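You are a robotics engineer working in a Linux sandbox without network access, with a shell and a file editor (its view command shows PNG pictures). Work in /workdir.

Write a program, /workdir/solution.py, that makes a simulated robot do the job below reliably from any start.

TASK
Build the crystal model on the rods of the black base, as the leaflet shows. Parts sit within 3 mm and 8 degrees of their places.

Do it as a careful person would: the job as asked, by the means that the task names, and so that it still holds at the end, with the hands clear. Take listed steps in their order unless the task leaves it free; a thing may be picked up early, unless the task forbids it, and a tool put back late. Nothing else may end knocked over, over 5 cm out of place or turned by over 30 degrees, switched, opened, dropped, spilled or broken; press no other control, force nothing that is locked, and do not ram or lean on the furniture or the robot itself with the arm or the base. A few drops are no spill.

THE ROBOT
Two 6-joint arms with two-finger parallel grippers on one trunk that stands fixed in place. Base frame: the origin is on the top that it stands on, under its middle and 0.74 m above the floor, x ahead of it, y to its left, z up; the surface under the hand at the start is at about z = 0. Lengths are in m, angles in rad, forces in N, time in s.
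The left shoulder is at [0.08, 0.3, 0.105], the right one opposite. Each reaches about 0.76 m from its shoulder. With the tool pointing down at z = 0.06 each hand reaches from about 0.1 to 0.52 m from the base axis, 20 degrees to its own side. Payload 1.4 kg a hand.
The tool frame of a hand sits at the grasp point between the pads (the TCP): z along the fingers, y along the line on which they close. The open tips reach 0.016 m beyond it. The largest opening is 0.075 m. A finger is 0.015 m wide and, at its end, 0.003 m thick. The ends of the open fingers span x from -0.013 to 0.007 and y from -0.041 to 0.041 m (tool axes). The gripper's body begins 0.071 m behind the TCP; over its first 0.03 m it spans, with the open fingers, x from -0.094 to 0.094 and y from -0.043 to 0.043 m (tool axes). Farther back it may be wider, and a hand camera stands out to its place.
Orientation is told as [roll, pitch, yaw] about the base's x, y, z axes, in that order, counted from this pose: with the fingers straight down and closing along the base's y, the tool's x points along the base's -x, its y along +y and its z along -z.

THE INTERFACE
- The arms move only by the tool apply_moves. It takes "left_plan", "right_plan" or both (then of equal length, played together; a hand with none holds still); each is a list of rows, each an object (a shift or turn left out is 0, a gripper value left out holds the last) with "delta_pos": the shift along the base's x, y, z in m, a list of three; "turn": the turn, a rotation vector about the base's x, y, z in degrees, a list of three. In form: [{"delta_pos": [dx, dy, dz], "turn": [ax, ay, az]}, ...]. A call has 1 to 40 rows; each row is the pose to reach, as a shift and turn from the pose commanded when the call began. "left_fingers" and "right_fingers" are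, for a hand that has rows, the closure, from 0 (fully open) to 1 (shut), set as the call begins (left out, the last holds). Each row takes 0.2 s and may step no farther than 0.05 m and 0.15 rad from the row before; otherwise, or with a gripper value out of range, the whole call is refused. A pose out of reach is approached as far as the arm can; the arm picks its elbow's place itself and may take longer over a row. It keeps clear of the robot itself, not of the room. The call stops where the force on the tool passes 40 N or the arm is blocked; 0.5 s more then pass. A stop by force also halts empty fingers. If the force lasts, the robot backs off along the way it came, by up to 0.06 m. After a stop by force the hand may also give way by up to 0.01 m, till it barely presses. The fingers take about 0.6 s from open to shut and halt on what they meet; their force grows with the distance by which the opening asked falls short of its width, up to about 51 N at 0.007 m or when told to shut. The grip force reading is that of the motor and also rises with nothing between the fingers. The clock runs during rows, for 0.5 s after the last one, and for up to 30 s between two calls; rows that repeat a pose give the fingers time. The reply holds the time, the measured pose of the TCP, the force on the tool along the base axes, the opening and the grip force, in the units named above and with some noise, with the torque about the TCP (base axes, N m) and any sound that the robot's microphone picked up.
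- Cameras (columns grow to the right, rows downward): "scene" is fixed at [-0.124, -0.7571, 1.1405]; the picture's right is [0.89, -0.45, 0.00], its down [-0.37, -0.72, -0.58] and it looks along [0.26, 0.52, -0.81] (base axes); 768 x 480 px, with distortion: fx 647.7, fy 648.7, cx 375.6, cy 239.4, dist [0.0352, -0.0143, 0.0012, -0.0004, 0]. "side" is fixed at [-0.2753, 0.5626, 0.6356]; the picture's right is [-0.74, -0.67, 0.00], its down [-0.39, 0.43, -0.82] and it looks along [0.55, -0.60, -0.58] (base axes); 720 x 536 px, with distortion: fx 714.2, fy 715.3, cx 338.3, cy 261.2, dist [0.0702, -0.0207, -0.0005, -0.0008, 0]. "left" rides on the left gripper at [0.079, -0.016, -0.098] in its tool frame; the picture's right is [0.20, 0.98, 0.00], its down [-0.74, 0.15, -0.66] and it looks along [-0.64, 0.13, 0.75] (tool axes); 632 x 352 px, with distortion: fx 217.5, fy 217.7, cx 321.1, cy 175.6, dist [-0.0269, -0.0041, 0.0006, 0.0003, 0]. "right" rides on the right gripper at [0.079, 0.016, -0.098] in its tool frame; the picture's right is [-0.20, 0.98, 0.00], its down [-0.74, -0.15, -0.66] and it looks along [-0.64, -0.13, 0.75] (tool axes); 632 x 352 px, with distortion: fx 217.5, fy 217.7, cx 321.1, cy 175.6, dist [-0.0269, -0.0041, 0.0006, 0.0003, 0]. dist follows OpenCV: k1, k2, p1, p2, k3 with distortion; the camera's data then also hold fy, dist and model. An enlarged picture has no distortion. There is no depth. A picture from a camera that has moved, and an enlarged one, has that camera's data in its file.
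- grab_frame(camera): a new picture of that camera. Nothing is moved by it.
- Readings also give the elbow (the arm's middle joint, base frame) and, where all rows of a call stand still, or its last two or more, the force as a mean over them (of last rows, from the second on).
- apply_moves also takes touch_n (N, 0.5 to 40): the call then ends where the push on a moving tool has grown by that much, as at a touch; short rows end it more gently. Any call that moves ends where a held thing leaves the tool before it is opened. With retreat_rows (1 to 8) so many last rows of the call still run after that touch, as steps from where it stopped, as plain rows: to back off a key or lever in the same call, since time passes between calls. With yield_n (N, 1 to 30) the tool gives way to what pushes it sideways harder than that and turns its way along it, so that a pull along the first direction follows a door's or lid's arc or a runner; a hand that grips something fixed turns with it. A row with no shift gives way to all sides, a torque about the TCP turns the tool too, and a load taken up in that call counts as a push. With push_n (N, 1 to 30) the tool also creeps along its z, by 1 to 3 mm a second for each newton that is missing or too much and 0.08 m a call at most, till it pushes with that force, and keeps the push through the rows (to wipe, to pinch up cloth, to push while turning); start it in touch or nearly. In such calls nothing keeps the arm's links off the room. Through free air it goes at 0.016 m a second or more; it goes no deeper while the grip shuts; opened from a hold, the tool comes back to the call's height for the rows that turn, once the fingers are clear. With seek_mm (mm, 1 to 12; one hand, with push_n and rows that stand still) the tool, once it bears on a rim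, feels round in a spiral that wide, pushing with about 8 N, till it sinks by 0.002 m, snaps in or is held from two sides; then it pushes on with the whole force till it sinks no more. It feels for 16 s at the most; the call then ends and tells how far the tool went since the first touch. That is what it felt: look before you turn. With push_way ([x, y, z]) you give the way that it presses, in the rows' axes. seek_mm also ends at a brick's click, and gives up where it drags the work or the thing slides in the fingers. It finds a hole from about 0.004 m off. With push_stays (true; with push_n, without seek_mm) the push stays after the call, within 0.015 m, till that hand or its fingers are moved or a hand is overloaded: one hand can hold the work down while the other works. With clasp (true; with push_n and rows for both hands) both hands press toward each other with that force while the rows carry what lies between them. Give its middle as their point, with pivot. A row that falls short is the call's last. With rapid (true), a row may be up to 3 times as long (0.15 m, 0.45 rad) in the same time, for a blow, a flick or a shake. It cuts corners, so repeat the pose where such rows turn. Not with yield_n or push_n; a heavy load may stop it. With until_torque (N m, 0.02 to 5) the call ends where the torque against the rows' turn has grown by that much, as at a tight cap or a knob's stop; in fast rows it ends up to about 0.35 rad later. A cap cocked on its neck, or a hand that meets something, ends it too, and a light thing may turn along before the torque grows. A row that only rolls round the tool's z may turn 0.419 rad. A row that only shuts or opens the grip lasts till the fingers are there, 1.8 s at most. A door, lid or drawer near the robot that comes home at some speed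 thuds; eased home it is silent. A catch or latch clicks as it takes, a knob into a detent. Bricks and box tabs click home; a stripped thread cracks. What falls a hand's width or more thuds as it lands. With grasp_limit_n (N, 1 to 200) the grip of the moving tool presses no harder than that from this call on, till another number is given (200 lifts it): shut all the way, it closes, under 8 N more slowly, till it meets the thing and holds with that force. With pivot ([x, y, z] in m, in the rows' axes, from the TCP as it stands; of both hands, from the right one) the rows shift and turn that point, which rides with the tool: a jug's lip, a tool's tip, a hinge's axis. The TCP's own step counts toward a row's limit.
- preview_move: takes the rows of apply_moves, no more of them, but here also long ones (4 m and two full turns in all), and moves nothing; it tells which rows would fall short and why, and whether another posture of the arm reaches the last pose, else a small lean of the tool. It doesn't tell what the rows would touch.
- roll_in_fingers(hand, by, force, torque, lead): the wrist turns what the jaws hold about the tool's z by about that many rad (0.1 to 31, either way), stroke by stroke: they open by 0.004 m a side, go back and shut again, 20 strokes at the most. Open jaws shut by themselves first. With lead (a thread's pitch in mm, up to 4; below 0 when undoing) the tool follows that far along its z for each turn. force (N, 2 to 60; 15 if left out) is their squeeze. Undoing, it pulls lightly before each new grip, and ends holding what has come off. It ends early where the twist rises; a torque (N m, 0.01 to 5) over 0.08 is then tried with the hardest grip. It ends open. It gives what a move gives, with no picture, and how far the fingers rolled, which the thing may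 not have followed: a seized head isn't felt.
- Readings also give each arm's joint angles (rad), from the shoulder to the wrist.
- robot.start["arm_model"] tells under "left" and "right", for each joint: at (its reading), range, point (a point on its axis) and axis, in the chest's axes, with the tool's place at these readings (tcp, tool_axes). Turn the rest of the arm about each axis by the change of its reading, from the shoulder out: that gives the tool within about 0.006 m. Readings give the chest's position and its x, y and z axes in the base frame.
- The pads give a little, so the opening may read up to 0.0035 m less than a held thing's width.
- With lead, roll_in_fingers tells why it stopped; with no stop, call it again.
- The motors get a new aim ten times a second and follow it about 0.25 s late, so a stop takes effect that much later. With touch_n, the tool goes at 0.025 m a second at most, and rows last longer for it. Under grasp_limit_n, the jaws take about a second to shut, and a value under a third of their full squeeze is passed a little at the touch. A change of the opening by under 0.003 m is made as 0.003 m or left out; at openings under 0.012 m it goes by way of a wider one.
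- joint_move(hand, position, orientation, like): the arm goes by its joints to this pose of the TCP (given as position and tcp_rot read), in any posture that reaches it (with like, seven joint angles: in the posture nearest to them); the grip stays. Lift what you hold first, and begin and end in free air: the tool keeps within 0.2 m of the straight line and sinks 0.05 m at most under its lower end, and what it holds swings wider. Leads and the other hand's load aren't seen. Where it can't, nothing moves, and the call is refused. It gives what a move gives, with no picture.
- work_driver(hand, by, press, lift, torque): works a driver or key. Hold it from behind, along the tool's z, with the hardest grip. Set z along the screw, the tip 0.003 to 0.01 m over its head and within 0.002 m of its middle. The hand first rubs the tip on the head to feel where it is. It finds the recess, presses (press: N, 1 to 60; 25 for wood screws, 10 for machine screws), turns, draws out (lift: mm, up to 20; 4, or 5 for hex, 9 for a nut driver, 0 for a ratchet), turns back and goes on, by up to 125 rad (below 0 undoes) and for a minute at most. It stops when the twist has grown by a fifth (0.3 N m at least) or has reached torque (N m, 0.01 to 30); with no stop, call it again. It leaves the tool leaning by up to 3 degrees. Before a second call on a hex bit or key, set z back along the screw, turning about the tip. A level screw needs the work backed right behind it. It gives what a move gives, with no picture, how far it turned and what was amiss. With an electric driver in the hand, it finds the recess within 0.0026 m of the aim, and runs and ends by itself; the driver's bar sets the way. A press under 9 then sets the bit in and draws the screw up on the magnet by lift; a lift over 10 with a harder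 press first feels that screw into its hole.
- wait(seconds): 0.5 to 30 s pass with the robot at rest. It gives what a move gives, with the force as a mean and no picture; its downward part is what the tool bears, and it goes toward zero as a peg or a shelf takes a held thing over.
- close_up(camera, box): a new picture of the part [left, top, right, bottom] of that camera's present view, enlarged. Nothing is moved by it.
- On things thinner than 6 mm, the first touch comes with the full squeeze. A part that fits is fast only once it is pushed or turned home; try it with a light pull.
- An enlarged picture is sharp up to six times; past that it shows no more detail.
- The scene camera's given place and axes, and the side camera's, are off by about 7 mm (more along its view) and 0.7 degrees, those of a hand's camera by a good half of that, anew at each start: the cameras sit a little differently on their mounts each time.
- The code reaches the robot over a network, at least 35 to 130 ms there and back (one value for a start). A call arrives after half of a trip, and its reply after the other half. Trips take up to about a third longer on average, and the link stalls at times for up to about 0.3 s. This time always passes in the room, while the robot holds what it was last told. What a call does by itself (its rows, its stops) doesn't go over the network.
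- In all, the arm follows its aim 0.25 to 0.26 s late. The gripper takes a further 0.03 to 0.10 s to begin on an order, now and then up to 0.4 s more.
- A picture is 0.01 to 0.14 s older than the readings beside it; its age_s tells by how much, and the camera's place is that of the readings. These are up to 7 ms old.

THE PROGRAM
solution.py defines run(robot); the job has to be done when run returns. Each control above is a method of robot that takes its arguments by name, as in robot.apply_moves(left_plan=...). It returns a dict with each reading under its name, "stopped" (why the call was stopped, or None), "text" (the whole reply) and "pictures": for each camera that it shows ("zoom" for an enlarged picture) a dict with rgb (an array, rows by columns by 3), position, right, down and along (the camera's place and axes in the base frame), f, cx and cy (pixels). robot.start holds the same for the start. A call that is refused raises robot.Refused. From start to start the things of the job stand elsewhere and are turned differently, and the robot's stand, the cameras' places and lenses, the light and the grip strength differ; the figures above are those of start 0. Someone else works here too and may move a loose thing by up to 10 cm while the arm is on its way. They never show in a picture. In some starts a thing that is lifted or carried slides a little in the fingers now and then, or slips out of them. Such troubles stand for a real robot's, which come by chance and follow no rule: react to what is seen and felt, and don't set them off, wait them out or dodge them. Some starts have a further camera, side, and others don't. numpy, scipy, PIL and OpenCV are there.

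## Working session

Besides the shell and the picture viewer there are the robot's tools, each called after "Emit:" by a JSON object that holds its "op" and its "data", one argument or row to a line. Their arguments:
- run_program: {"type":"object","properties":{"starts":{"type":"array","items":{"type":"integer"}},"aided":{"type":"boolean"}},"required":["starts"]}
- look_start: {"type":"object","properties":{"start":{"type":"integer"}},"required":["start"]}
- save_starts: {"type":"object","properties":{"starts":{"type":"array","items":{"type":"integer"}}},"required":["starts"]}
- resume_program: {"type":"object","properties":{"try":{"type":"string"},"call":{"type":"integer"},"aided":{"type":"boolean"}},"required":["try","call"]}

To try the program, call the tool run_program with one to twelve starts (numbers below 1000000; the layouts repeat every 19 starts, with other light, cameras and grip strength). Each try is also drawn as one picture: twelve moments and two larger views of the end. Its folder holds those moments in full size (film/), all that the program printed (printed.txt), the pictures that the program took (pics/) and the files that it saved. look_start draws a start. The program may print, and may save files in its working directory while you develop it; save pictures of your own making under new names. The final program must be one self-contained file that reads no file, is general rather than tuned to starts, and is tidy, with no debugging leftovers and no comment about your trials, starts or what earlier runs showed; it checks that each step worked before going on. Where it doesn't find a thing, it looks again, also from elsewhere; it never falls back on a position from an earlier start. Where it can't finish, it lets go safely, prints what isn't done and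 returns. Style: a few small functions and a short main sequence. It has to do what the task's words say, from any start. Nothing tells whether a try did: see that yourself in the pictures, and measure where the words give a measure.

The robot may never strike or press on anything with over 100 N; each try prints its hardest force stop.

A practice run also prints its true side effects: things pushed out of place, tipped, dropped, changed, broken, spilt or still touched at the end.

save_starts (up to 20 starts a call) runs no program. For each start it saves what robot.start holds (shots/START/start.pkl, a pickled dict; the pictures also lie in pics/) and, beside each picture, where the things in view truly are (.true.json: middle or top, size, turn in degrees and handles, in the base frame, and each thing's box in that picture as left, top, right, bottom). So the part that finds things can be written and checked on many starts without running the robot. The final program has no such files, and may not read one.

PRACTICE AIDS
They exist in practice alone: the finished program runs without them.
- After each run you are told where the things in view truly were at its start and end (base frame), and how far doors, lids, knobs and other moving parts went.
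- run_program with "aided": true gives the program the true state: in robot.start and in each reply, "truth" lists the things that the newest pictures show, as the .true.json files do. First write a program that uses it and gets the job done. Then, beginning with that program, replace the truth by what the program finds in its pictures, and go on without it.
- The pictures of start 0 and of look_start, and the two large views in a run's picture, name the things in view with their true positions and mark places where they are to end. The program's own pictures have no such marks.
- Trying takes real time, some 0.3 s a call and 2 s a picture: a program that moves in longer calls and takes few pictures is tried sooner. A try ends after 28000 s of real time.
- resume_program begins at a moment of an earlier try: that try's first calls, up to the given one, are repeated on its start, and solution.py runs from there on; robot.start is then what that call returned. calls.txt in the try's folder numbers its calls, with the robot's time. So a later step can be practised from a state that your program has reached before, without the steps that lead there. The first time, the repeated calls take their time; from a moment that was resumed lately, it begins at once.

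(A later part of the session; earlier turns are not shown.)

View /workdir/v/a.png

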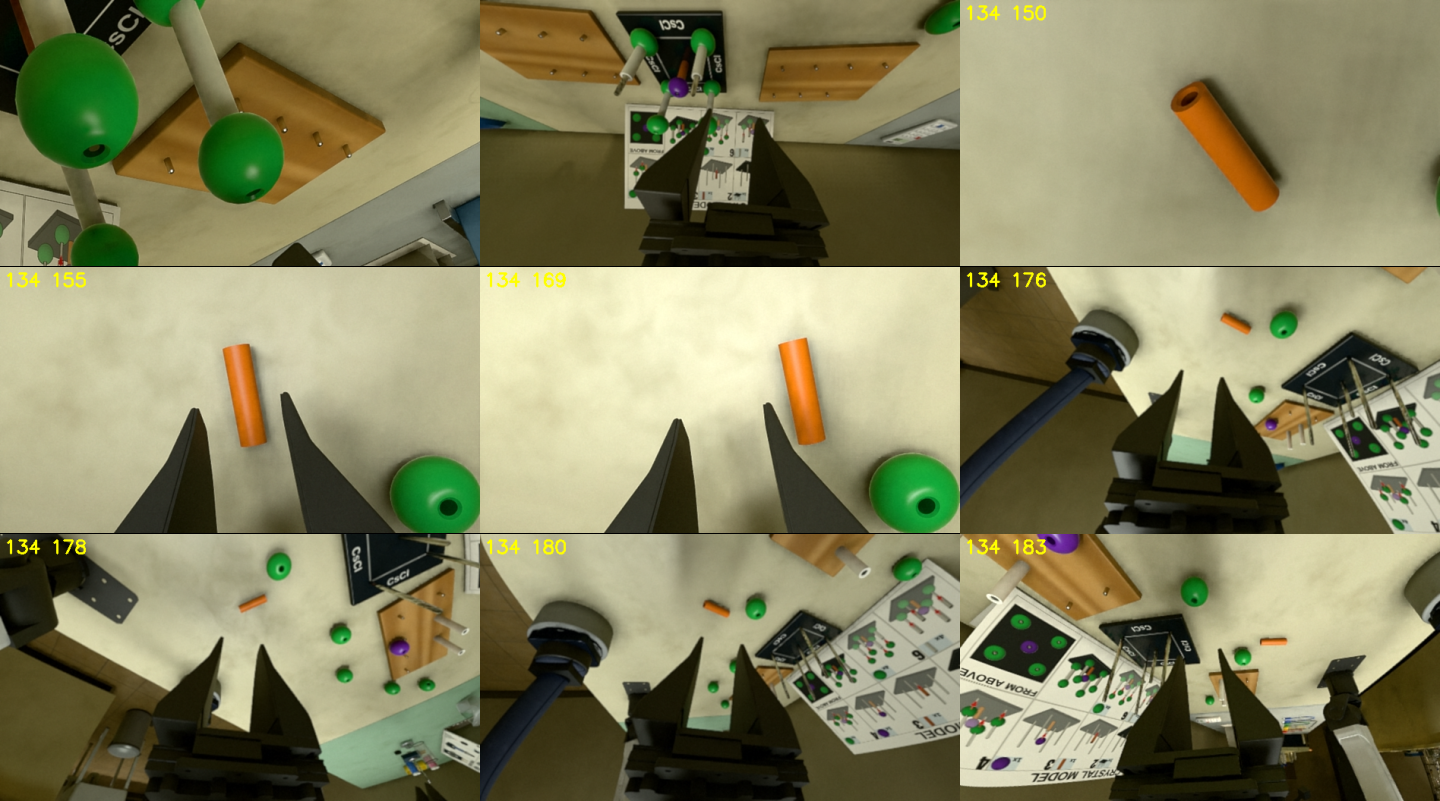

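```bash
cd /workdir && wc -l src/*.py && cat build.sh x4.py ed.py && cat src/a_geo.py src/b_arm.py
```

```text
  118 src/a_geo.py
  185 src/b_arm.py
  107 src/c_base.py
  180 src/d_room.py
  125 src/e_setup.py
  193 src/f_parts.py
   95 src/g_find.py
  122 src/h_plan.py
  250 src/i_hand.py
  118 src/j_main.py
   46 src/z_dev.py
 1539 total
#!/bin/sh
cd /workdir && cat src/[a-y]_*.py src/z_dev.py $1 > solution.py && python3 -c "import solution"
run = wrap(run)
def sub(f,a,b,n=1):
    s=open('/workdir/src/'+f).read(); assert s.count(a)>=1,(f,a); open('/workdir/src/'+f,'w').write(s.replace(a,b) if n==0 else s.replace(a,b,n))
def cut(f,a,b,new):
    s=open('/workdir/src/'+f).read(); i=s.index(a); j=s.index(b,i) if b else len(s); open('/workdir/src/'+f,'w').write(s[:i]+new+s[j:])
"""Builds the CsCl crystal model: threads spacers and balls on the rods in the leaflet's order."""
from contextlib import suppress
from functools import partial

import cv2
import numpy as np
from scipy.optimize import least_squares
from scipy.spatial import cKDTree
from scipy.spatial.transform import Rotation

X, Y, UP = np.eye(3)
RNG = np.random.default_rng(0)

# The kit.
PLATE_TOP, PLATE_HALF, SQUARE_HALF = 0.012, 0.075, 0.0445
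ROD_RADIUS = 0.003
ROD_TIPS = np.array([[0, 0, 0.088]] + [[x, y, 0.133] for x in (-0.045, 0.045) for y in (-0.045, 0.045)])
BOARD_HALF, BOARD_TOP = np.array([0.065, 0.12]), 0.012
LEAFLET_HALF, LEAFLET_SLANT, LEAFLET_LEAN = 0.21, 0.31, 0.555

# The arms.
DOWN = np.diag([-1.0, 1.0, -1.0])
UPPER_ARM, FOREARM, CRANK = 0.264, np.hypot(0.245, 0.06), np.arctan2(0.06, 0.245)
WRIST_LINK, TCP_FROM_WRIST = 0.074, np.array([0.044, 0, 0.1662])
LIMITS = np.array([[-2.0, -1.5, 0.45, -1.5, -1.5, -2.0], [2.0, 2.0, 2.98, 1.5, 1.5, 2.0]])
FINGERTIPS = np.array([[0.0053, -0.039, 0.016], [0.0053, 0.039, 0.016]])
WIDEST, EMPTY = 0.075, 0.006


# ---------------------------------------------------------------- geometry

def norm(v):
    return np.linalg.norm(v, axis=-1)


def unit(v):
    return v / (norm(v)[..., None] + 1e-12)


def turn(vector):
    return Rotation.from_rotvec(vector).as_matrix()


def turn_of(matrix):
    return Rotation.from_matrix(matrix).as_rotvec()


def about(axis, angle):
    return turn(np.multiply.outer(angle, axis))


def grid(*axes):
    return np.stack(np.meshgrid(*axes, indexing="ij"), -1)


def placed(points, p, R):
    """Points of a body at each of the given poses."""
    return points @ np.swapaxes(R, -1, -2) + p[..., None, :]


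def hand_axes(heading, lean):
    """Tool axes with level jaws, the fingers leaning from straight down toward the heading."""
    return about(UP, heading) @ about(Y, -lean) @ DOWN


def links(side, q):
    """Shoulder, elbow, end of the forearm and wrist for the joint angles q."""
    yaw, lift, bend, pitch = q.T[:4]
    out = np.stack([np.cos(yaw), np.sin(yaw), 0 * yaw], -1)
    chain = [np.array([0.06, 0.3 * side, 0.105]) + 0.02 * out]
    for length, angle in (UPPER_ARM, lift), (FOREARM, lift + bend - CRANK), (WRIST_LINK, lift + bend + pitch):
        chain.append(chain[-1] + length * (out * np.sin(angle)[..., None] + UP * np.cos(angle)[..., None]))
    return np.stack(chain)


def forward(side, q):
    yaw, lift, bend, pitch, sway, roll = q.T
    R = about(UP, yaw) @ about(Y, lift + bend + pitch - np.pi) @ about(X, sway) @ about(UP, roll) @ DOWN
    return links(side, q)[-1] + R @ TCP_FROM_WRIST, R


def inverse(side, p, R):
    """Joint angles for tool poses; a pose out of reach gives a stretched arm, outside LIMITS."""
    x, y, z = (p - R @ TCP_FROM_WRIST - [0.06, 0.3 * side, 0.105]).T
    yaw = np.arctan2(y, x)
    M = about(UP, -yaw) @ R
    lean, sway = np.arctan2(M[..., 0, 2], -M[..., 2, 2]), np.arcsin(np.clip(M[..., 1, 2], -1, 1))
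    M = about(X, -sway) @ about(Y, lean) @ M @ DOWN
    r, z = np.hypot(x, y) - 0.02 - WRIST_LINK * np.sin(lean), z + WRIST_LINK * np.cos(lean)
    cosine = (r * r + z * z - UPPER_ARM ** 2 - FOREARM ** 2) / (2 * UPPER_ARM * FOREARM)
    elbow = np.arccos(np.clip(cosine, -1, 1))
    lift = np.arctan2(r, z) - np.arctan2(FOREARM * np.sin(elbow), UPPER_ARM + FOREARM * np.cos(elbow))
    bend = elbow + CRANK
    return np.stack([yaw, lift, bend, np.pi - lean - lift - bend, sway, np.arctan2(M[..., 1, 0], M[..., 0, 0])], -1)


def shell(low, high, step):
    """Points on the faces of a box."""
    points = grid(*[np.linspace(a, b, int((b - a) / step) + 2) for a, b in zip(low, high)]).reshape(-1, 3)
    return points[(np.isclose(points, low) | np.isclose(points, high)).any(1)]


def boxed(points, half):
    """Corners of cubes round the points."""
    return (np.reshape(points, (-1, 1, 3)) + shell([-half] * 3, [half] * 3, 1)).reshape(-1, 3)


def hand_pieces(side, opening):
    """Surface points of the two fingers, the slide, the motors, the strut and the camera, in the tool frame."""
    finger = np.unique(np.vstack([shell([max(-0.006 - back, -0.095), opening / 2, 0.016 - back],
                                        [0.007, opening / 2 + min(0.003 + 0.33 * back, 0.026), 0.016 - back], 0.009)
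                                  for back in np.arange(0, 0.08, 0.007)]), axis=0)
    slide = max(0.044, opening / 2 + 0.026)
    return [finger, finger * [1, -1, 1],
            shell([-0.097, -slide, -0.08], [0.007, slide, -0.064], 0.012),
            shell([-0.1, -0.036, -0.2], [-0.014, 0.036, -0.087], 0.025),
            shell([-0.015, -0.018, -0.122], [0.075, 0.018, -0.11], 0.015),
            shell([0.071, -0.018 * side - 0.016, -0.124], [0.103, -0.018 * side + 0.016, -0.092], 0.012)]


# ---------------------------------------------------------------- arms

class Trouble(Exception):
    """A step did not work out."""


class Arm:
    """One arm. Its poses are true ones: the readings corrected by the calibration."""

    def __init__(self, robot, name, side):
        self.robot, self.name, self.side = robot, name, side
        self.offsets, self.mount_error = np.zeros(6), np.zeros(6)
        self.held = None
        self.take(robot.start)
        self.command = self.read

    def take(self, reply):
        R = Rotation.from_euler("xyz", reply[self.name + "_tcp_rot"]).as_matrix() @ DOWN
        self.read = inverse(self.side, np.array(reply[self.name + "_position"]), R)
        self.opening = reply[self.name + "_opening"]

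    @property
    def q(self):
        return self.read + self.offsets

    @property
    def pose(self):
        return forward(self.side, self.q)

    def mount(self, error):
        """The camera's place and axes (right, down, along) in the tool frame."""
        along, right = unit(np.array([[-0.6427, 0.1333 * self.side, 0.7545], [0.2031 * self.side, 0.9792, 0]]))
        axes = np.array([right, np.cross(along, right), along]).T
        return [0.0786, -0.016 * self.side, -0.0982] + error[:3], turn(error[3:]) @ axes

    def camera(self, q, error=None):
        p, R = forward(self.side, q)
        place, axes = self.mount(self.mount_error if error is None else error)
        return p + R @ place, R @ axes

    def leeway(self, q):
        """How far the joints are from their nearest limit; negative out of reach."""
        return np.min([np.minimum(a - LIMITS[0], LIMITS[1] - a) for a in (q, q - self.offsets)], axis=(0, -1))

    def shape(self):
        return np.vstack([*hand_pieces(self.side, self.opening), *([self.held.box(0.005)] if self.held else [])])

    def body(self, q):
        """Points on the hand and points along the links, for each posture."""
        joints = links(self.side, q)
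        bones = np.concatenate([np.linspace(joints[k], joints[k + 1], 9, axis=1) for k in range(3)], axis=1)
        return placed(self.shape()[::7], *forward(self.side, q)), bones

    def own_room(self, q):
        """Gap between the hand and its own upper arm or the arm's foot, as the robot reckons them."""
        q = q - self.offsets
        hand = placed(np.vstack(hand_pieces(self.side, WIDEST))[::5], *forward(self.side, q))
        upper_arm = np.linspace(*links(self.side, q)[:2], 9, axis=1)
        foot = norm(hand - [0.05, 0.3 * self.side, 0.025]).min(1) - 0.095
        return np.minimum(norm(hand[:, :, None] - upper_arm[:, None]).min((1, 2)) - 0.048, foot)

    def send(self, commands, **options):
        (p0, R0), (p, R) = forward(self.side, self.command), forward(self.side, np.array(commands))
        rows = [{"delta_pos": d.tolist(), "turn": t.tolist()} for d, t in zip(p - p0, np.degrees(turn_of(R @ R0.T)))]
        reply = self.robot.apply_moves(**{self.name + "_plan": rows}, **options)
        self.take(reply)
        self.command = self.read if reply["stopped"] or "out of reach" in reply["text"] else commands[-1]
        if reply["stopped"]:
            raise Trouble(f"the {self.name} arm stopped: {reply['stopped']}")

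    def play(self, waypoints, **options):
        """Command these joint angles in turn, in steps that the robot accepts."""
        commands = [self.command]
        for goal in waypoints:
            p, R = forward(self.side, np.linspace(commands[-1], goal, 20))
            stride = max(norm(np.diff(p, axis=0)).max() / 0.04, norm(turn_of(R[1:] @ R[:-1].swapaxes(1, 2))).max() / 0.13)
            commands += list(np.linspace(commands[-1], goal, int(20 * stride) + 2)[1:])
        for first in range(1, len(commands), 40):
            self.send(commands[first:first + 40], **options)

    def travel(self, waypoints):
        """Move through free air, joint by joint in step."""
        self.play(np.array([*waypoints, waypoints[-1]]) - self.offsets)
        if norm(self.pose[0] - forward(self.side, waypoints[-1])[0]) > 0.035:
            raise Trouble(f"the {self.name} arm was held up")
        self.command = self.command + 0.3 * (self.read - self.command)

    def follow(self, postures, **options):
        """Move through postures nearby, allowing for the present lag behind the command."""
        self.play(postures + self.command - self.q, **options)

    def slide(self, p, R, stride=0.012, **options):
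        """Move straight to a pose nearby."""
        p0, R0 = self.pose
        swing = turn_of(R @ R0.T)
        t = np.linspace(0, 1, int(max(norm(p - p0) / stride, norm(swing) / 0.08)) + 2)[1:, None]
        self.follow(inverse(self.side, p0 + t * (p - p0), turn(t * swing) @ R0), **options)

    def settle(self, p, R, tolerance=0.001, tries=5):
        for _ in range(tries):
            if norm(self.pose[0] - p) > tolerance:
                self.slide(p, R)

    def jaws(self, opening, force=200, rows=3):
        self.play([self.command] * rows, grasp_limit_n=force, **{self.name + "_fingers": 1 - opening / WIDEST})

    def holds(self):
        """Ease off, and tell whether there is still something between the fingers."""
        self.play([self.read] * 3)
        return self.opening > EMPTY

    def look(self, points=None, border=12):
        """A picture from this hand, enlarged on the points if there are any."""
        if points is None:
            return View(self, self.robot.grab_frame(camera=self.name)["pictures"][self.name])
        pixels = wide_pixels(points, *self.camera(self.q))
        low, high = pixels.min(0) - border, pixels.max(0) + border
        size = np.minimum(PICTURE * max(*(high - low) / PICTURE, 1 / 6), PICTURE)
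        corner = np.clip((low + high - size) / 2, 0, PICTURE - size)
        reply = self.robot.close_up(camera=self.name, box=[int(v) for v in (*corner, *corner + size)])
        return View(self, reply["pictures"]["zoom"])


# ---------------------------------------------------------------- pictures

PICTURE, FOCAL, CENTRE = np.array([632, 352]), 217.5, np.array([321.1, 175.6])


def wide_pixels(points, p, R):
    local = (points - p[..., None, :]) @ R
    return CENTRE + FOCAL * local[..., :2] / np.maximum(local[..., 2:], 1e-3)


def blur(image, sigma):
    return cv2.GaussianBlur(image, (0, 0), sigma)


class View:
    """A hand camera's picture without distortion, with the place that it was taken from."""

    def __init__(self, arm, picture):
        self.arm, self.f, self.centre = arm, picture["f"], np.array([picture["cx"], picture["cy"]])
        self.rgb = picture["rgb"].astype(np.float32)
        if "dist" in picture:
            K = np.array([[self.f, 0, self.centre[0]], [0, self.f, self.centre[1]], [0, 0, 1]])
            self.rgb = cv2.undistort(self.rgb, K, np.array(picture["dist"]))
        self.grey = self.rgb.mean(2)
        self.opening = arm.opening
        place, axes = arm.mount(np.zeros(6))
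        tool = np.array([picture[k] for k in ("right", "down", "along")]).T @ axes.T
        self.read = inverse(arm.side, picture["position"] - tool @ place, tool)
        self.place()

    def place(self):
        self.p, self.R = self.arm.camera(self.read + self.arm.offsets)

    def past_hand(self, image):
        """The image with NaN where the camera's own hand is in the way."""
        place, axes = self.arm.mount(self.arm.mount_error)
        image = image.copy()
        for piece in hand_pieces(self.arm.side, self.opening - 0.003)[:3]:
            pixels = (wide_pixels(piece, place, axes) - CENTRE) * self.f / FOCAL + self.centre
            cv2.fillConvexPoly(image, cv2.convexHull(np.int32(pixels)), [np.nan] * 4)
        return image

    def pixels(self, points):
        local = (points - self.p) @ self.R
        return self.centre + self.f * local[..., :2] / np.maximum(local[..., 2:], 1e-3)

    def rays(self, pixels):
        flat = (pixels - self.centre) / self.f
        return unit(flat @ self.R.T[:2] + self.R[:, 2])

    def scale(self, point):
        """Pixels to the metre at a point."""
        return self.f / norm(point - self.p)

    def at(self, image, points):
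        """The image's values where the points appear; NaN outside the picture."""
        pixels = self.pixels(points).reshape(-1, 2).astype(np.float32)
        table = np.resize(pixels, (len(pixels) // 1024 + 1, 1024, 2))
        values = cv2.remap(image, table, None, cv2.INTER_LINEAR, borderValue=[np.nan] * 4)
        return values.reshape(-1, *image.shape[2:])[:len(pixels)].reshape(points.shape[:-1] + image.shape[2:])
```

```bash
cd /workdir && cat src/c_base.py src/d_room.py
```

```text
# ---------------------------------------------------------------- the base

def on_base(base, points):
    """Points of the base, whose pose is [x, y, rise, turn vector], in the room."""
    return points @ turn(base[3:]).T + base[:3]


def square(half, count=40):
    """Points on the four sides of a square on the plate, and the sides' outward normals."""
    normals = np.repeat([X, Y, -X, -Y], count, axis=0)
    along = np.tile(np.linspace(-0.85, 0.85, count), 4)[:, None]
    return half * (normals + along * np.cross(UP, normals)) + PLATE_TOP * UP, normals


def ridge(profile, width, axis):
    """How clearly each sample is a bright line on a dark ground, from 0 to 1."""
    ground = np.maximum(np.roll(profile, width, axis), np.roll(profile, -width, axis))
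    return np.nan_to_num(np.clip((profile - ground) / (profile + 15), 0, 1))


def spot_base(view, around, reach, rise):
    """Rough pose of the base: where four long bright lines make a square on a dark plate."""
    steps = np.arange(-reach - 0.09, reach + 0.09, 0.001)
    found = []
    for yaw in around[5] + np.radians(np.arange(-45, 45, 3)):
        points = grid(steps, steps, [PLATE_TOP + rise])[:, :, 0] @ about(UP, yaw).T + [*around[:2], 0]
        top = view.at(view.grey, points)
        score = -cv2.blur(np.nan_to_num(top, nan=150), (140, 140)) / 150
        for axis in 0, 1:
            lines = np.minimum(ridge(top, 3, axis), 0.3) / 0.3
            lines = cv2.blur(cv2.dilate(lines, np.ones(np.roll([2, 1], axis))), tuple(np.roll([75, 1], axis)))
            lines = blur(cv2.dilate(lines, np.ones(np.roll([7, 1], axis))), 2)
            score += np.roll(lines, 44, axis) + np.roll(lines, -44, axis)
        inner = score[90:-90, 90:-90]
        found.append((inner.max(), *points[90:-90, 90:-90].reshape(-1, 3)[inner.argmax(), :2], rise, 0, 0, yaw))
    return np.array(max(found)[1:])


def fit_base(view, base):
    """Pose of the base from its white square, and the share of the square that was seen."""
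    points, normals = square(SQUARE_HALF)
    image, start = blur(view.grey, max(0.6, 0.0004 * view.scale(base[:3]))), base
    for reach, run in (40, 25), (30, 25), (15, 9), (6, 1), (6, 1):
        shifts = np.arange(-reach - 14, reach + 15)[:, None] * 0.0002
        across = on_base(base, points[:, None] + shifts * normals[:, None])
        lines = ridge(view.at(image, across), 14, 1)[:, 14:-14]
        if run > 1:
            lines = np.vstack([cv2.blur(np.sqrt(side), (5, run)) for side in np.split(lines, 4)])
        seen = lines.max(1) > 0.08
        weights = np.clip(lines - 0.8 * lines.max(1, keepdims=True), 1e-6, None)[..., None]
        rays = unit((across[:, 14:-14] * weights).sum(1) / weights.sum(1) - view.p)[seen]

        def misses(b):
            aside = unit(np.cross(rays, np.cross(UP, normals[seen]) @ turn(b[3:]).T))
            return np.r_[((on_base(b, points[seen]) - view.p) * aside).sum(1) * 1000, (b - start) * 3]

        fit = least_squares(misses, base, loss="cauchy", f_scale=reach / 30, x_scale=[1] * 3 + [10] * 3)
        base = fit.x
    return base, (np.abs(fit.fun[:-6]) < 0.35).sum() / len(points)


def sight_base(arm, around, reach, rises=(-0.02, 0, 0.02), least=0.72):
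    """Look for the base within reach of a place: the view, and the pose that it shows or None."""
    view = arm.look(square(0.06 + 0.6 * reach, 2)[0] + [*around[:2], 0], border=20)
    base, share = max((fit_base(view, spot_base(view, around, reach, rise)) for rise in rises), key=lambda fit: fit[1])
    say('sight base', arm.name, reach, base, round(share, 2))
    return view, base if share > least else None


def find_fingertips(views):
    """Pixels of the two open fingertips, which stay put while the background changes."""
    stack = np.percentile([v.grey for v in views], 70, axis=0).astype(np.float32)
    tips = []
    for guess in wide_pixels(FINGERTIPS, *views[0].arm.mount(np.zeros(6))):
        corner = guess.astype(int) - [35, 30]
        patch = cv2.resize(stack[corner[1]:, corner[0]:][:70, :70], None, fx=4, fy=4, interpolation=cv2.INTER_CUBIC)
        dark = patch < 0.6 * np.percentile(patch[-60:], 10) + 0.4 * np.median(patch[:100])
        count, labels = cv2.connectedComponents(cv2.morphologyEx(np.uint8(dark), cv2.MORPH_OPEN, np.ones((5, 5))))
        rows, columns = np.nonzero(labels == 1 + np.bincount(labels[-60:].ravel(), minlength=count)[1:].argmax())
        tips.append(corner + np.array([columns[rows < rows.min() + 8].mean() + 0.5, rows.min()]) / 4 - 0.5)
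    return np.array(tips)


def calibrate(arms, sightings, fingertips, base):
    """Fit joint offsets and camera mounts to (view, base as seen in it) pairs; gives the base's pose."""
    relative = [(v, (b[:3] + 0.05 * turn(b[3:])[:, 2] - v.p) @ v.R, v.R.T @ turn(b[3:])) for v, b in sightings]

    def misses(x):
        errors = dict(zip(arms, x[3:].reshape(2, 12)))
        out = [x[3:] / np.tile([0.04] * 6 + [0.005] * 3 + [0.01] * 3, 2)]
        out += [2 * (wide_pixels(FINGERTIPS, *a.mount(errors[a][6:])) - fingertips[a]).ravel() for a in arms]
        for view, middle, axes in relative:
            p, R = view.arm.camera(view.read + errors[view.arm][:6], errors[view.arm][6:])
            twist = turn_of(R @ axes @ about(UP, -x[2]))
            out += [(p + R @ middle - [x[0], x[1], 0.05]) * 800, twist * 200]
        return np.concatenate(out)

    fit = least_squares(misses, np.r_[base[[0, 1, 5]], np.zeros(24)], loss="soft_l1", x_scale=0.01)
    misfits = norm(fit.fun[32:].reshape(-1, 6)[:, :3]) / 800
    say('misfit mm', (misfits * 1000).round(1))
    if misfits.max() > 0.015 or np.percentile(misfits, 75) > 0.005:
        raise Trouble("the views of the base do not agree")
    for arm, error in zip(arms, fit.x[3:].reshape(2, 12)):
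        arm.offsets, arm.mount_error = error[:6], error[6:]
    return np.array([*fit.x[:2], 0, 0, 0, fit.x[2]])


# ---------------------------------------------------------------- keeping clear

CELL, CORNER = 0.002, np.array([-0.3, -0.9])
FLOOR = grid(CORNER[0] + CELL * np.arange(600), CORNER[1] + CELL * np.arange(900))
AHEAD = np.array([0.35, 0.03, 0, 0, 0, 0])
MARGINS, TALLEST_PART = (0.004, 0.009, 0.018), 0.07
PEGS = grid([-0.035, 0.035], [-0.09, -0.03, 0.03, 0.09], [0.024]).reshape(-1, 3)


def turned(points, x, y, yaw):
    """Points on the table in the frame of a thing that stands at x, y, yaw."""
    return (points[..., :2] - [x, y]) @ about(UP, yaw)[:2, :2]


class Scene:
    """What is known of the table, and the two arms over it."""

    def __init__(self, robot):
        self.arms = [Arm(robot, "left", 1), Arm(robot, "right", -1)]
        self.base, self.leaflet = AHEAD, AHEAD[:3] + 0.2 * X
        self.boards, self.parts, self.lost = [], [], []

    def other(self, arm):
        return self.arms[arm is self.arms[0]]

    def tip(self, rod):
        return on_base(self.base, ROD_TIPS[rod])

    def loose(self, kind):
        return [part for part in self.parts if part.kind is kind and part.rod is None]

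    def stack(self, rod):
        return [part for part in self.parts if part.rod == rod]

    def seat(self, rod):
        """Height of what is on the rod so far."""
        return PLATE_TOP + sum(2 * part.kind.half for part in self.stack(rod))

    def in_line(self, rod, sights):
        """0 to 1 for each line of sight to a rod: how nearly another rod lines up with it."""
        others = np.array([self.tip(k) for k in range(5) if k != rod]) - self.tip(rod)
        return np.maximum(1 - abs(unit(np.cross(sights, UP)) @ others.T).min(1) / 0.02, 0)

    def missing(self, kind):
        return kind.count - sum(part.kind is kind for part in self.parts)

    def open_table(self, points):
        """Whether points lie where loose parts can be: not behind the leaflet or the wall."""
        back, aside = np.moveaxis(turned(points, *self.leaflet), -1, 0)
        return back < np.where(abs(aside) > LEAFLET_HALF + 0.005, 0.17, -0.002)

    def relief(self, skip_part=None, skip_rod=None, trim=0):
        """Height maps of the table, widened by each of MARGINS; the last allows for things being moved.

        The boards and the leaflet, whose places are known less well, can be taken as smaller by trim."""
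        heights = np.where(FLOOR[..., 0] > self.leaflet[0] + 0.19, 1, 0).astype(np.float32)
        heights[(FLOOR[..., 0] < 0.01) & (abs(FLOOR[..., 1]) < 0.035)] = 1
        for pose, half in [(self.base[[0, 1, 5]], PLATE_HALF)] + [(board, BOARD_HALF - trim / 3) for board in self.boards]:
            heights[(abs(turned(FLOOR, *pose)) < half).all(-1)] = BOARD_TOP
        back, aside = np.moveaxis(turned(FLOOR, *self.leaflet), -1, 0)
        slope = np.clip((back - trim) / np.tan(LEAFLET_LEAN), 0, LEAFLET_SLANT * np.cos(LEAFLET_LEAN))
        heights = np.maximum(heights, slope * (abs(aside) < LEAFLET_HALF + 0.008 - trim / 2), dtype=np.float32)
        posts = [((0.03, 0, 0.12), 0.05), ((0.06, 0.3, 0.13), 0.045), ((0.06, -0.3, 0.13), 0.045)]
        posts += [(self.tip(rod), ROD_RADIUS) for rod in range(5) if rod != skip_rod]
        posts += [(peg, ROD_RADIUS) for x, y, yaw in self.boards for peg in PEGS @ about(UP, yaw).T + [x, y, 0]]
        posts += [post for part in self.parts if part is not skip_part for post in part.posts()]
        for top, radius in posts:
            i, j = np.int32((top[:2] - CORNER) / CELL)
            near = np.s_[max(i - 30, 0):i + 30, max(j - 30, 0):j + 30]
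            heights[near] = np.maximum(heights[near], top[2] * (norm(FLOOR[near] - top[:2]) < radius))
        discs = [cv2.getStructuringElement(cv2.MORPH_ELLIPSE, (2 * round(m / CELL) + 1,) * 2) for m in MARGINS]
        fine, medium, coarse = [cv2.dilate(heights, disc) for disc in discs]
        if all(part.rod is None for part in self.parts):
            coarse = np.maximum(coarse, ROD_TIPS[1, 2] * (norm(FLOOR - self.base[:2]) < 0.15))
        return fine, medium, np.maximum(coarse, TALLEST_PART)

    def elbow_room(self, arm, q, ahead=()):
        """Least gap, for each posture, between the arm and the other one, now and in the postures ahead of it."""
        other = self.other(arm)
        (hand, bones), (other_hand, other_bones) = arm.body(q), other.body(np.array([other.q, *ahead]))
        return np.min([cKDTree(np.vstack(theirs)).query(mine)[0].min(1) - girth for mine, theirs, girth in (
            (hand, other_hand, 0.03), (hand, other_bones, 0.06), (bones, other_hand, 0.06), (bones, other_bones, 0.08))], axis=0)

    def clearance(self, arm, q, heights):
        """For each posture, the gaps to the table's things, the arm itself and the other arm; positive where free."""
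        return np.c_[headroom(arm.shape(), *forward(arm.side, q), heights) - 0.012, arm.own_room(q), self.elbow_room(arm, q)]

    def route(self, arm, goal, heights):
        """Waypoints of a free way to the goal, or None."""
        least = np.minimum([0, -0.01, -0.01], self.clearance(arm, arm.q[None], heights) - 0.003)

        def free(a, b):
            return (self.clearance(arm, np.linspace(a, b, int(abs(a - b).max() / 0.06) + 3), heights) > least).all()

        if free(arm.q, goal):
            return [goal]
        detours = arm.q + RNG.uniform(-0.1, 1.1, (400, 1)) * (goal - arm.q)
        detours += RNG.normal([0, -0.6, -0.1, 0, 0, 0], 0.4, (400, 6)) * RNG.uniform(0.2, 1.3, (400, 1))
        detours = detours[arm.leeway(detours) > 0]
        detours = detours[np.argsort(norm(detours - arm.q) + norm(detours - goal))]
        detours = detours[self.clearance(arm, detours, heights).min(1) > 0.01][:60]
        for detour in detours:
            if free(arm.q, detour) and free(detour, goal):
                return [detour, goal]
        first = next((d for d in detours[::-1] if free(arm.q, d)), None)
        second = next((d for d in detours[::-1] if first is not None and free(d, goal) and free(first, d)), None)
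        return None if second is None else [first, second, goal]

    def go(self, arm, *goals):
        """Move the arm to the first of these postures that it has a way to."""
        heights = self.relief()[-1]
        if headroom(arm.shape(), *arm.pose, heights) < 0.008:
            self.rise(arm)
        for goal in goals:
            waypoints = self.route(arm, goal, heights)
            if waypoints:
                return arm.travel(waypoints)
        raise Trouble(f"no free way for the {arm.name} arm")

    def park(self, arm):
        if abs(arm.q - parked(arm)).max() > 0.1:
            self.go(arm, parked(arm))

    def make_room(self, arm, point):
        """Park the other arm if it is near the point."""
        other = self.other(arm)
        if norm(other.body(other.q[None])[0][..., :2] - point[:2]).min() < 0.3:
            self.park(other)

    def column(self, arm, p, R):
        """Postures from a pose straight up to where the hand can travel; it tips only where it must."""
        heights, postures = self.relief()[-1], [inverse(arm.side, p, R)]
        angles = 0.04 * np.arange(-3, 4)
        tips = about(about(UP, postures[0][0]) @ Y, angles)
        while headroom(arm.shape(), p, R, heights) < 0.016 and len(postures) < 20:
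            p = p + 0.012 * UP
            q = inverse(arm.side, p, tips @ R)
            best = (np.minimum(arm.leeway(q), 0.04) - 0.25 * abs(angles)).argmax()
            R = tips[best] @ R
            postures.append(q[best])
        return np.array(postures)

    def rise(self, arm):
        arm.follow(self.column(arm, *arm.pose))

    def go_over(self, arm, p, R):
        """Bring the hand over a pose; gives the postures that lead down to it."""
        self.make_room(arm, p)
        way = self.column(arm, p, R)[::-1]
        self.go(arm, way[0])
        return way

    def viewpoints(self, arm, target, distances, rows=(45, 85), count=3000):
        """Free postures from which the hand camera has the target in clear view, and its sight lines."""
        place, axes = arm.mount(arm.mount_error)
        R = turn(RNG.normal(0, 0.2, (count, 3))) @ hand_axes(RNG.uniform(-2.5, 2.5, count), RNG.uniform(-0.4, 1.3, count))
        pixels = RNG.uniform([210, rows[0]], [430, rows[1]], (count, 2))
        sights = (R @ axes @ unit(np.c_[(pixels - CENTRE) / FOCAL, np.ones(count)])[..., None])[..., 0]
        q = inverse(arm.side, target - sights * RNG.uniform(*distances, (count, 1)) - R @ place, R)
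        fine, _, coarse = self.relief()
        lines = target - sights * np.arange(0.035, distances[0], 0.006)[:, None, None]
        keep = np.flatnonzero((arm.leeway(q) > 0) & (height_over(lines, fine).min(0) > 0))[:300]
        keep = keep[self.clearance(arm, q[keep], coarse).min(1) > 0.01] if len(keep) else keep
        return q[keep], sights[keep]


def parked(arm):
    return np.array([0.7 * arm.side, -0.15, 1.55, 1.25, 0, 0])


def height_over(points, heights):
    cells = np.clip(np.int32((points[..., :2] - CORNER) / CELL + 0.5), 0, np.array(heights.shape) - 1)
    return points[..., 2] - heights[cells[..., 0], cells[..., 1]]


def headroom(shape, p, R, heights):
    """How far each pose of a hand could sink before it touches; fingertips may come closest."""
    return (height_over(placed(shape, p, R), heights) - np.clip(0.15 * (0.016 - shape[:, 2]), 0, 0.008)).min(-1)
```

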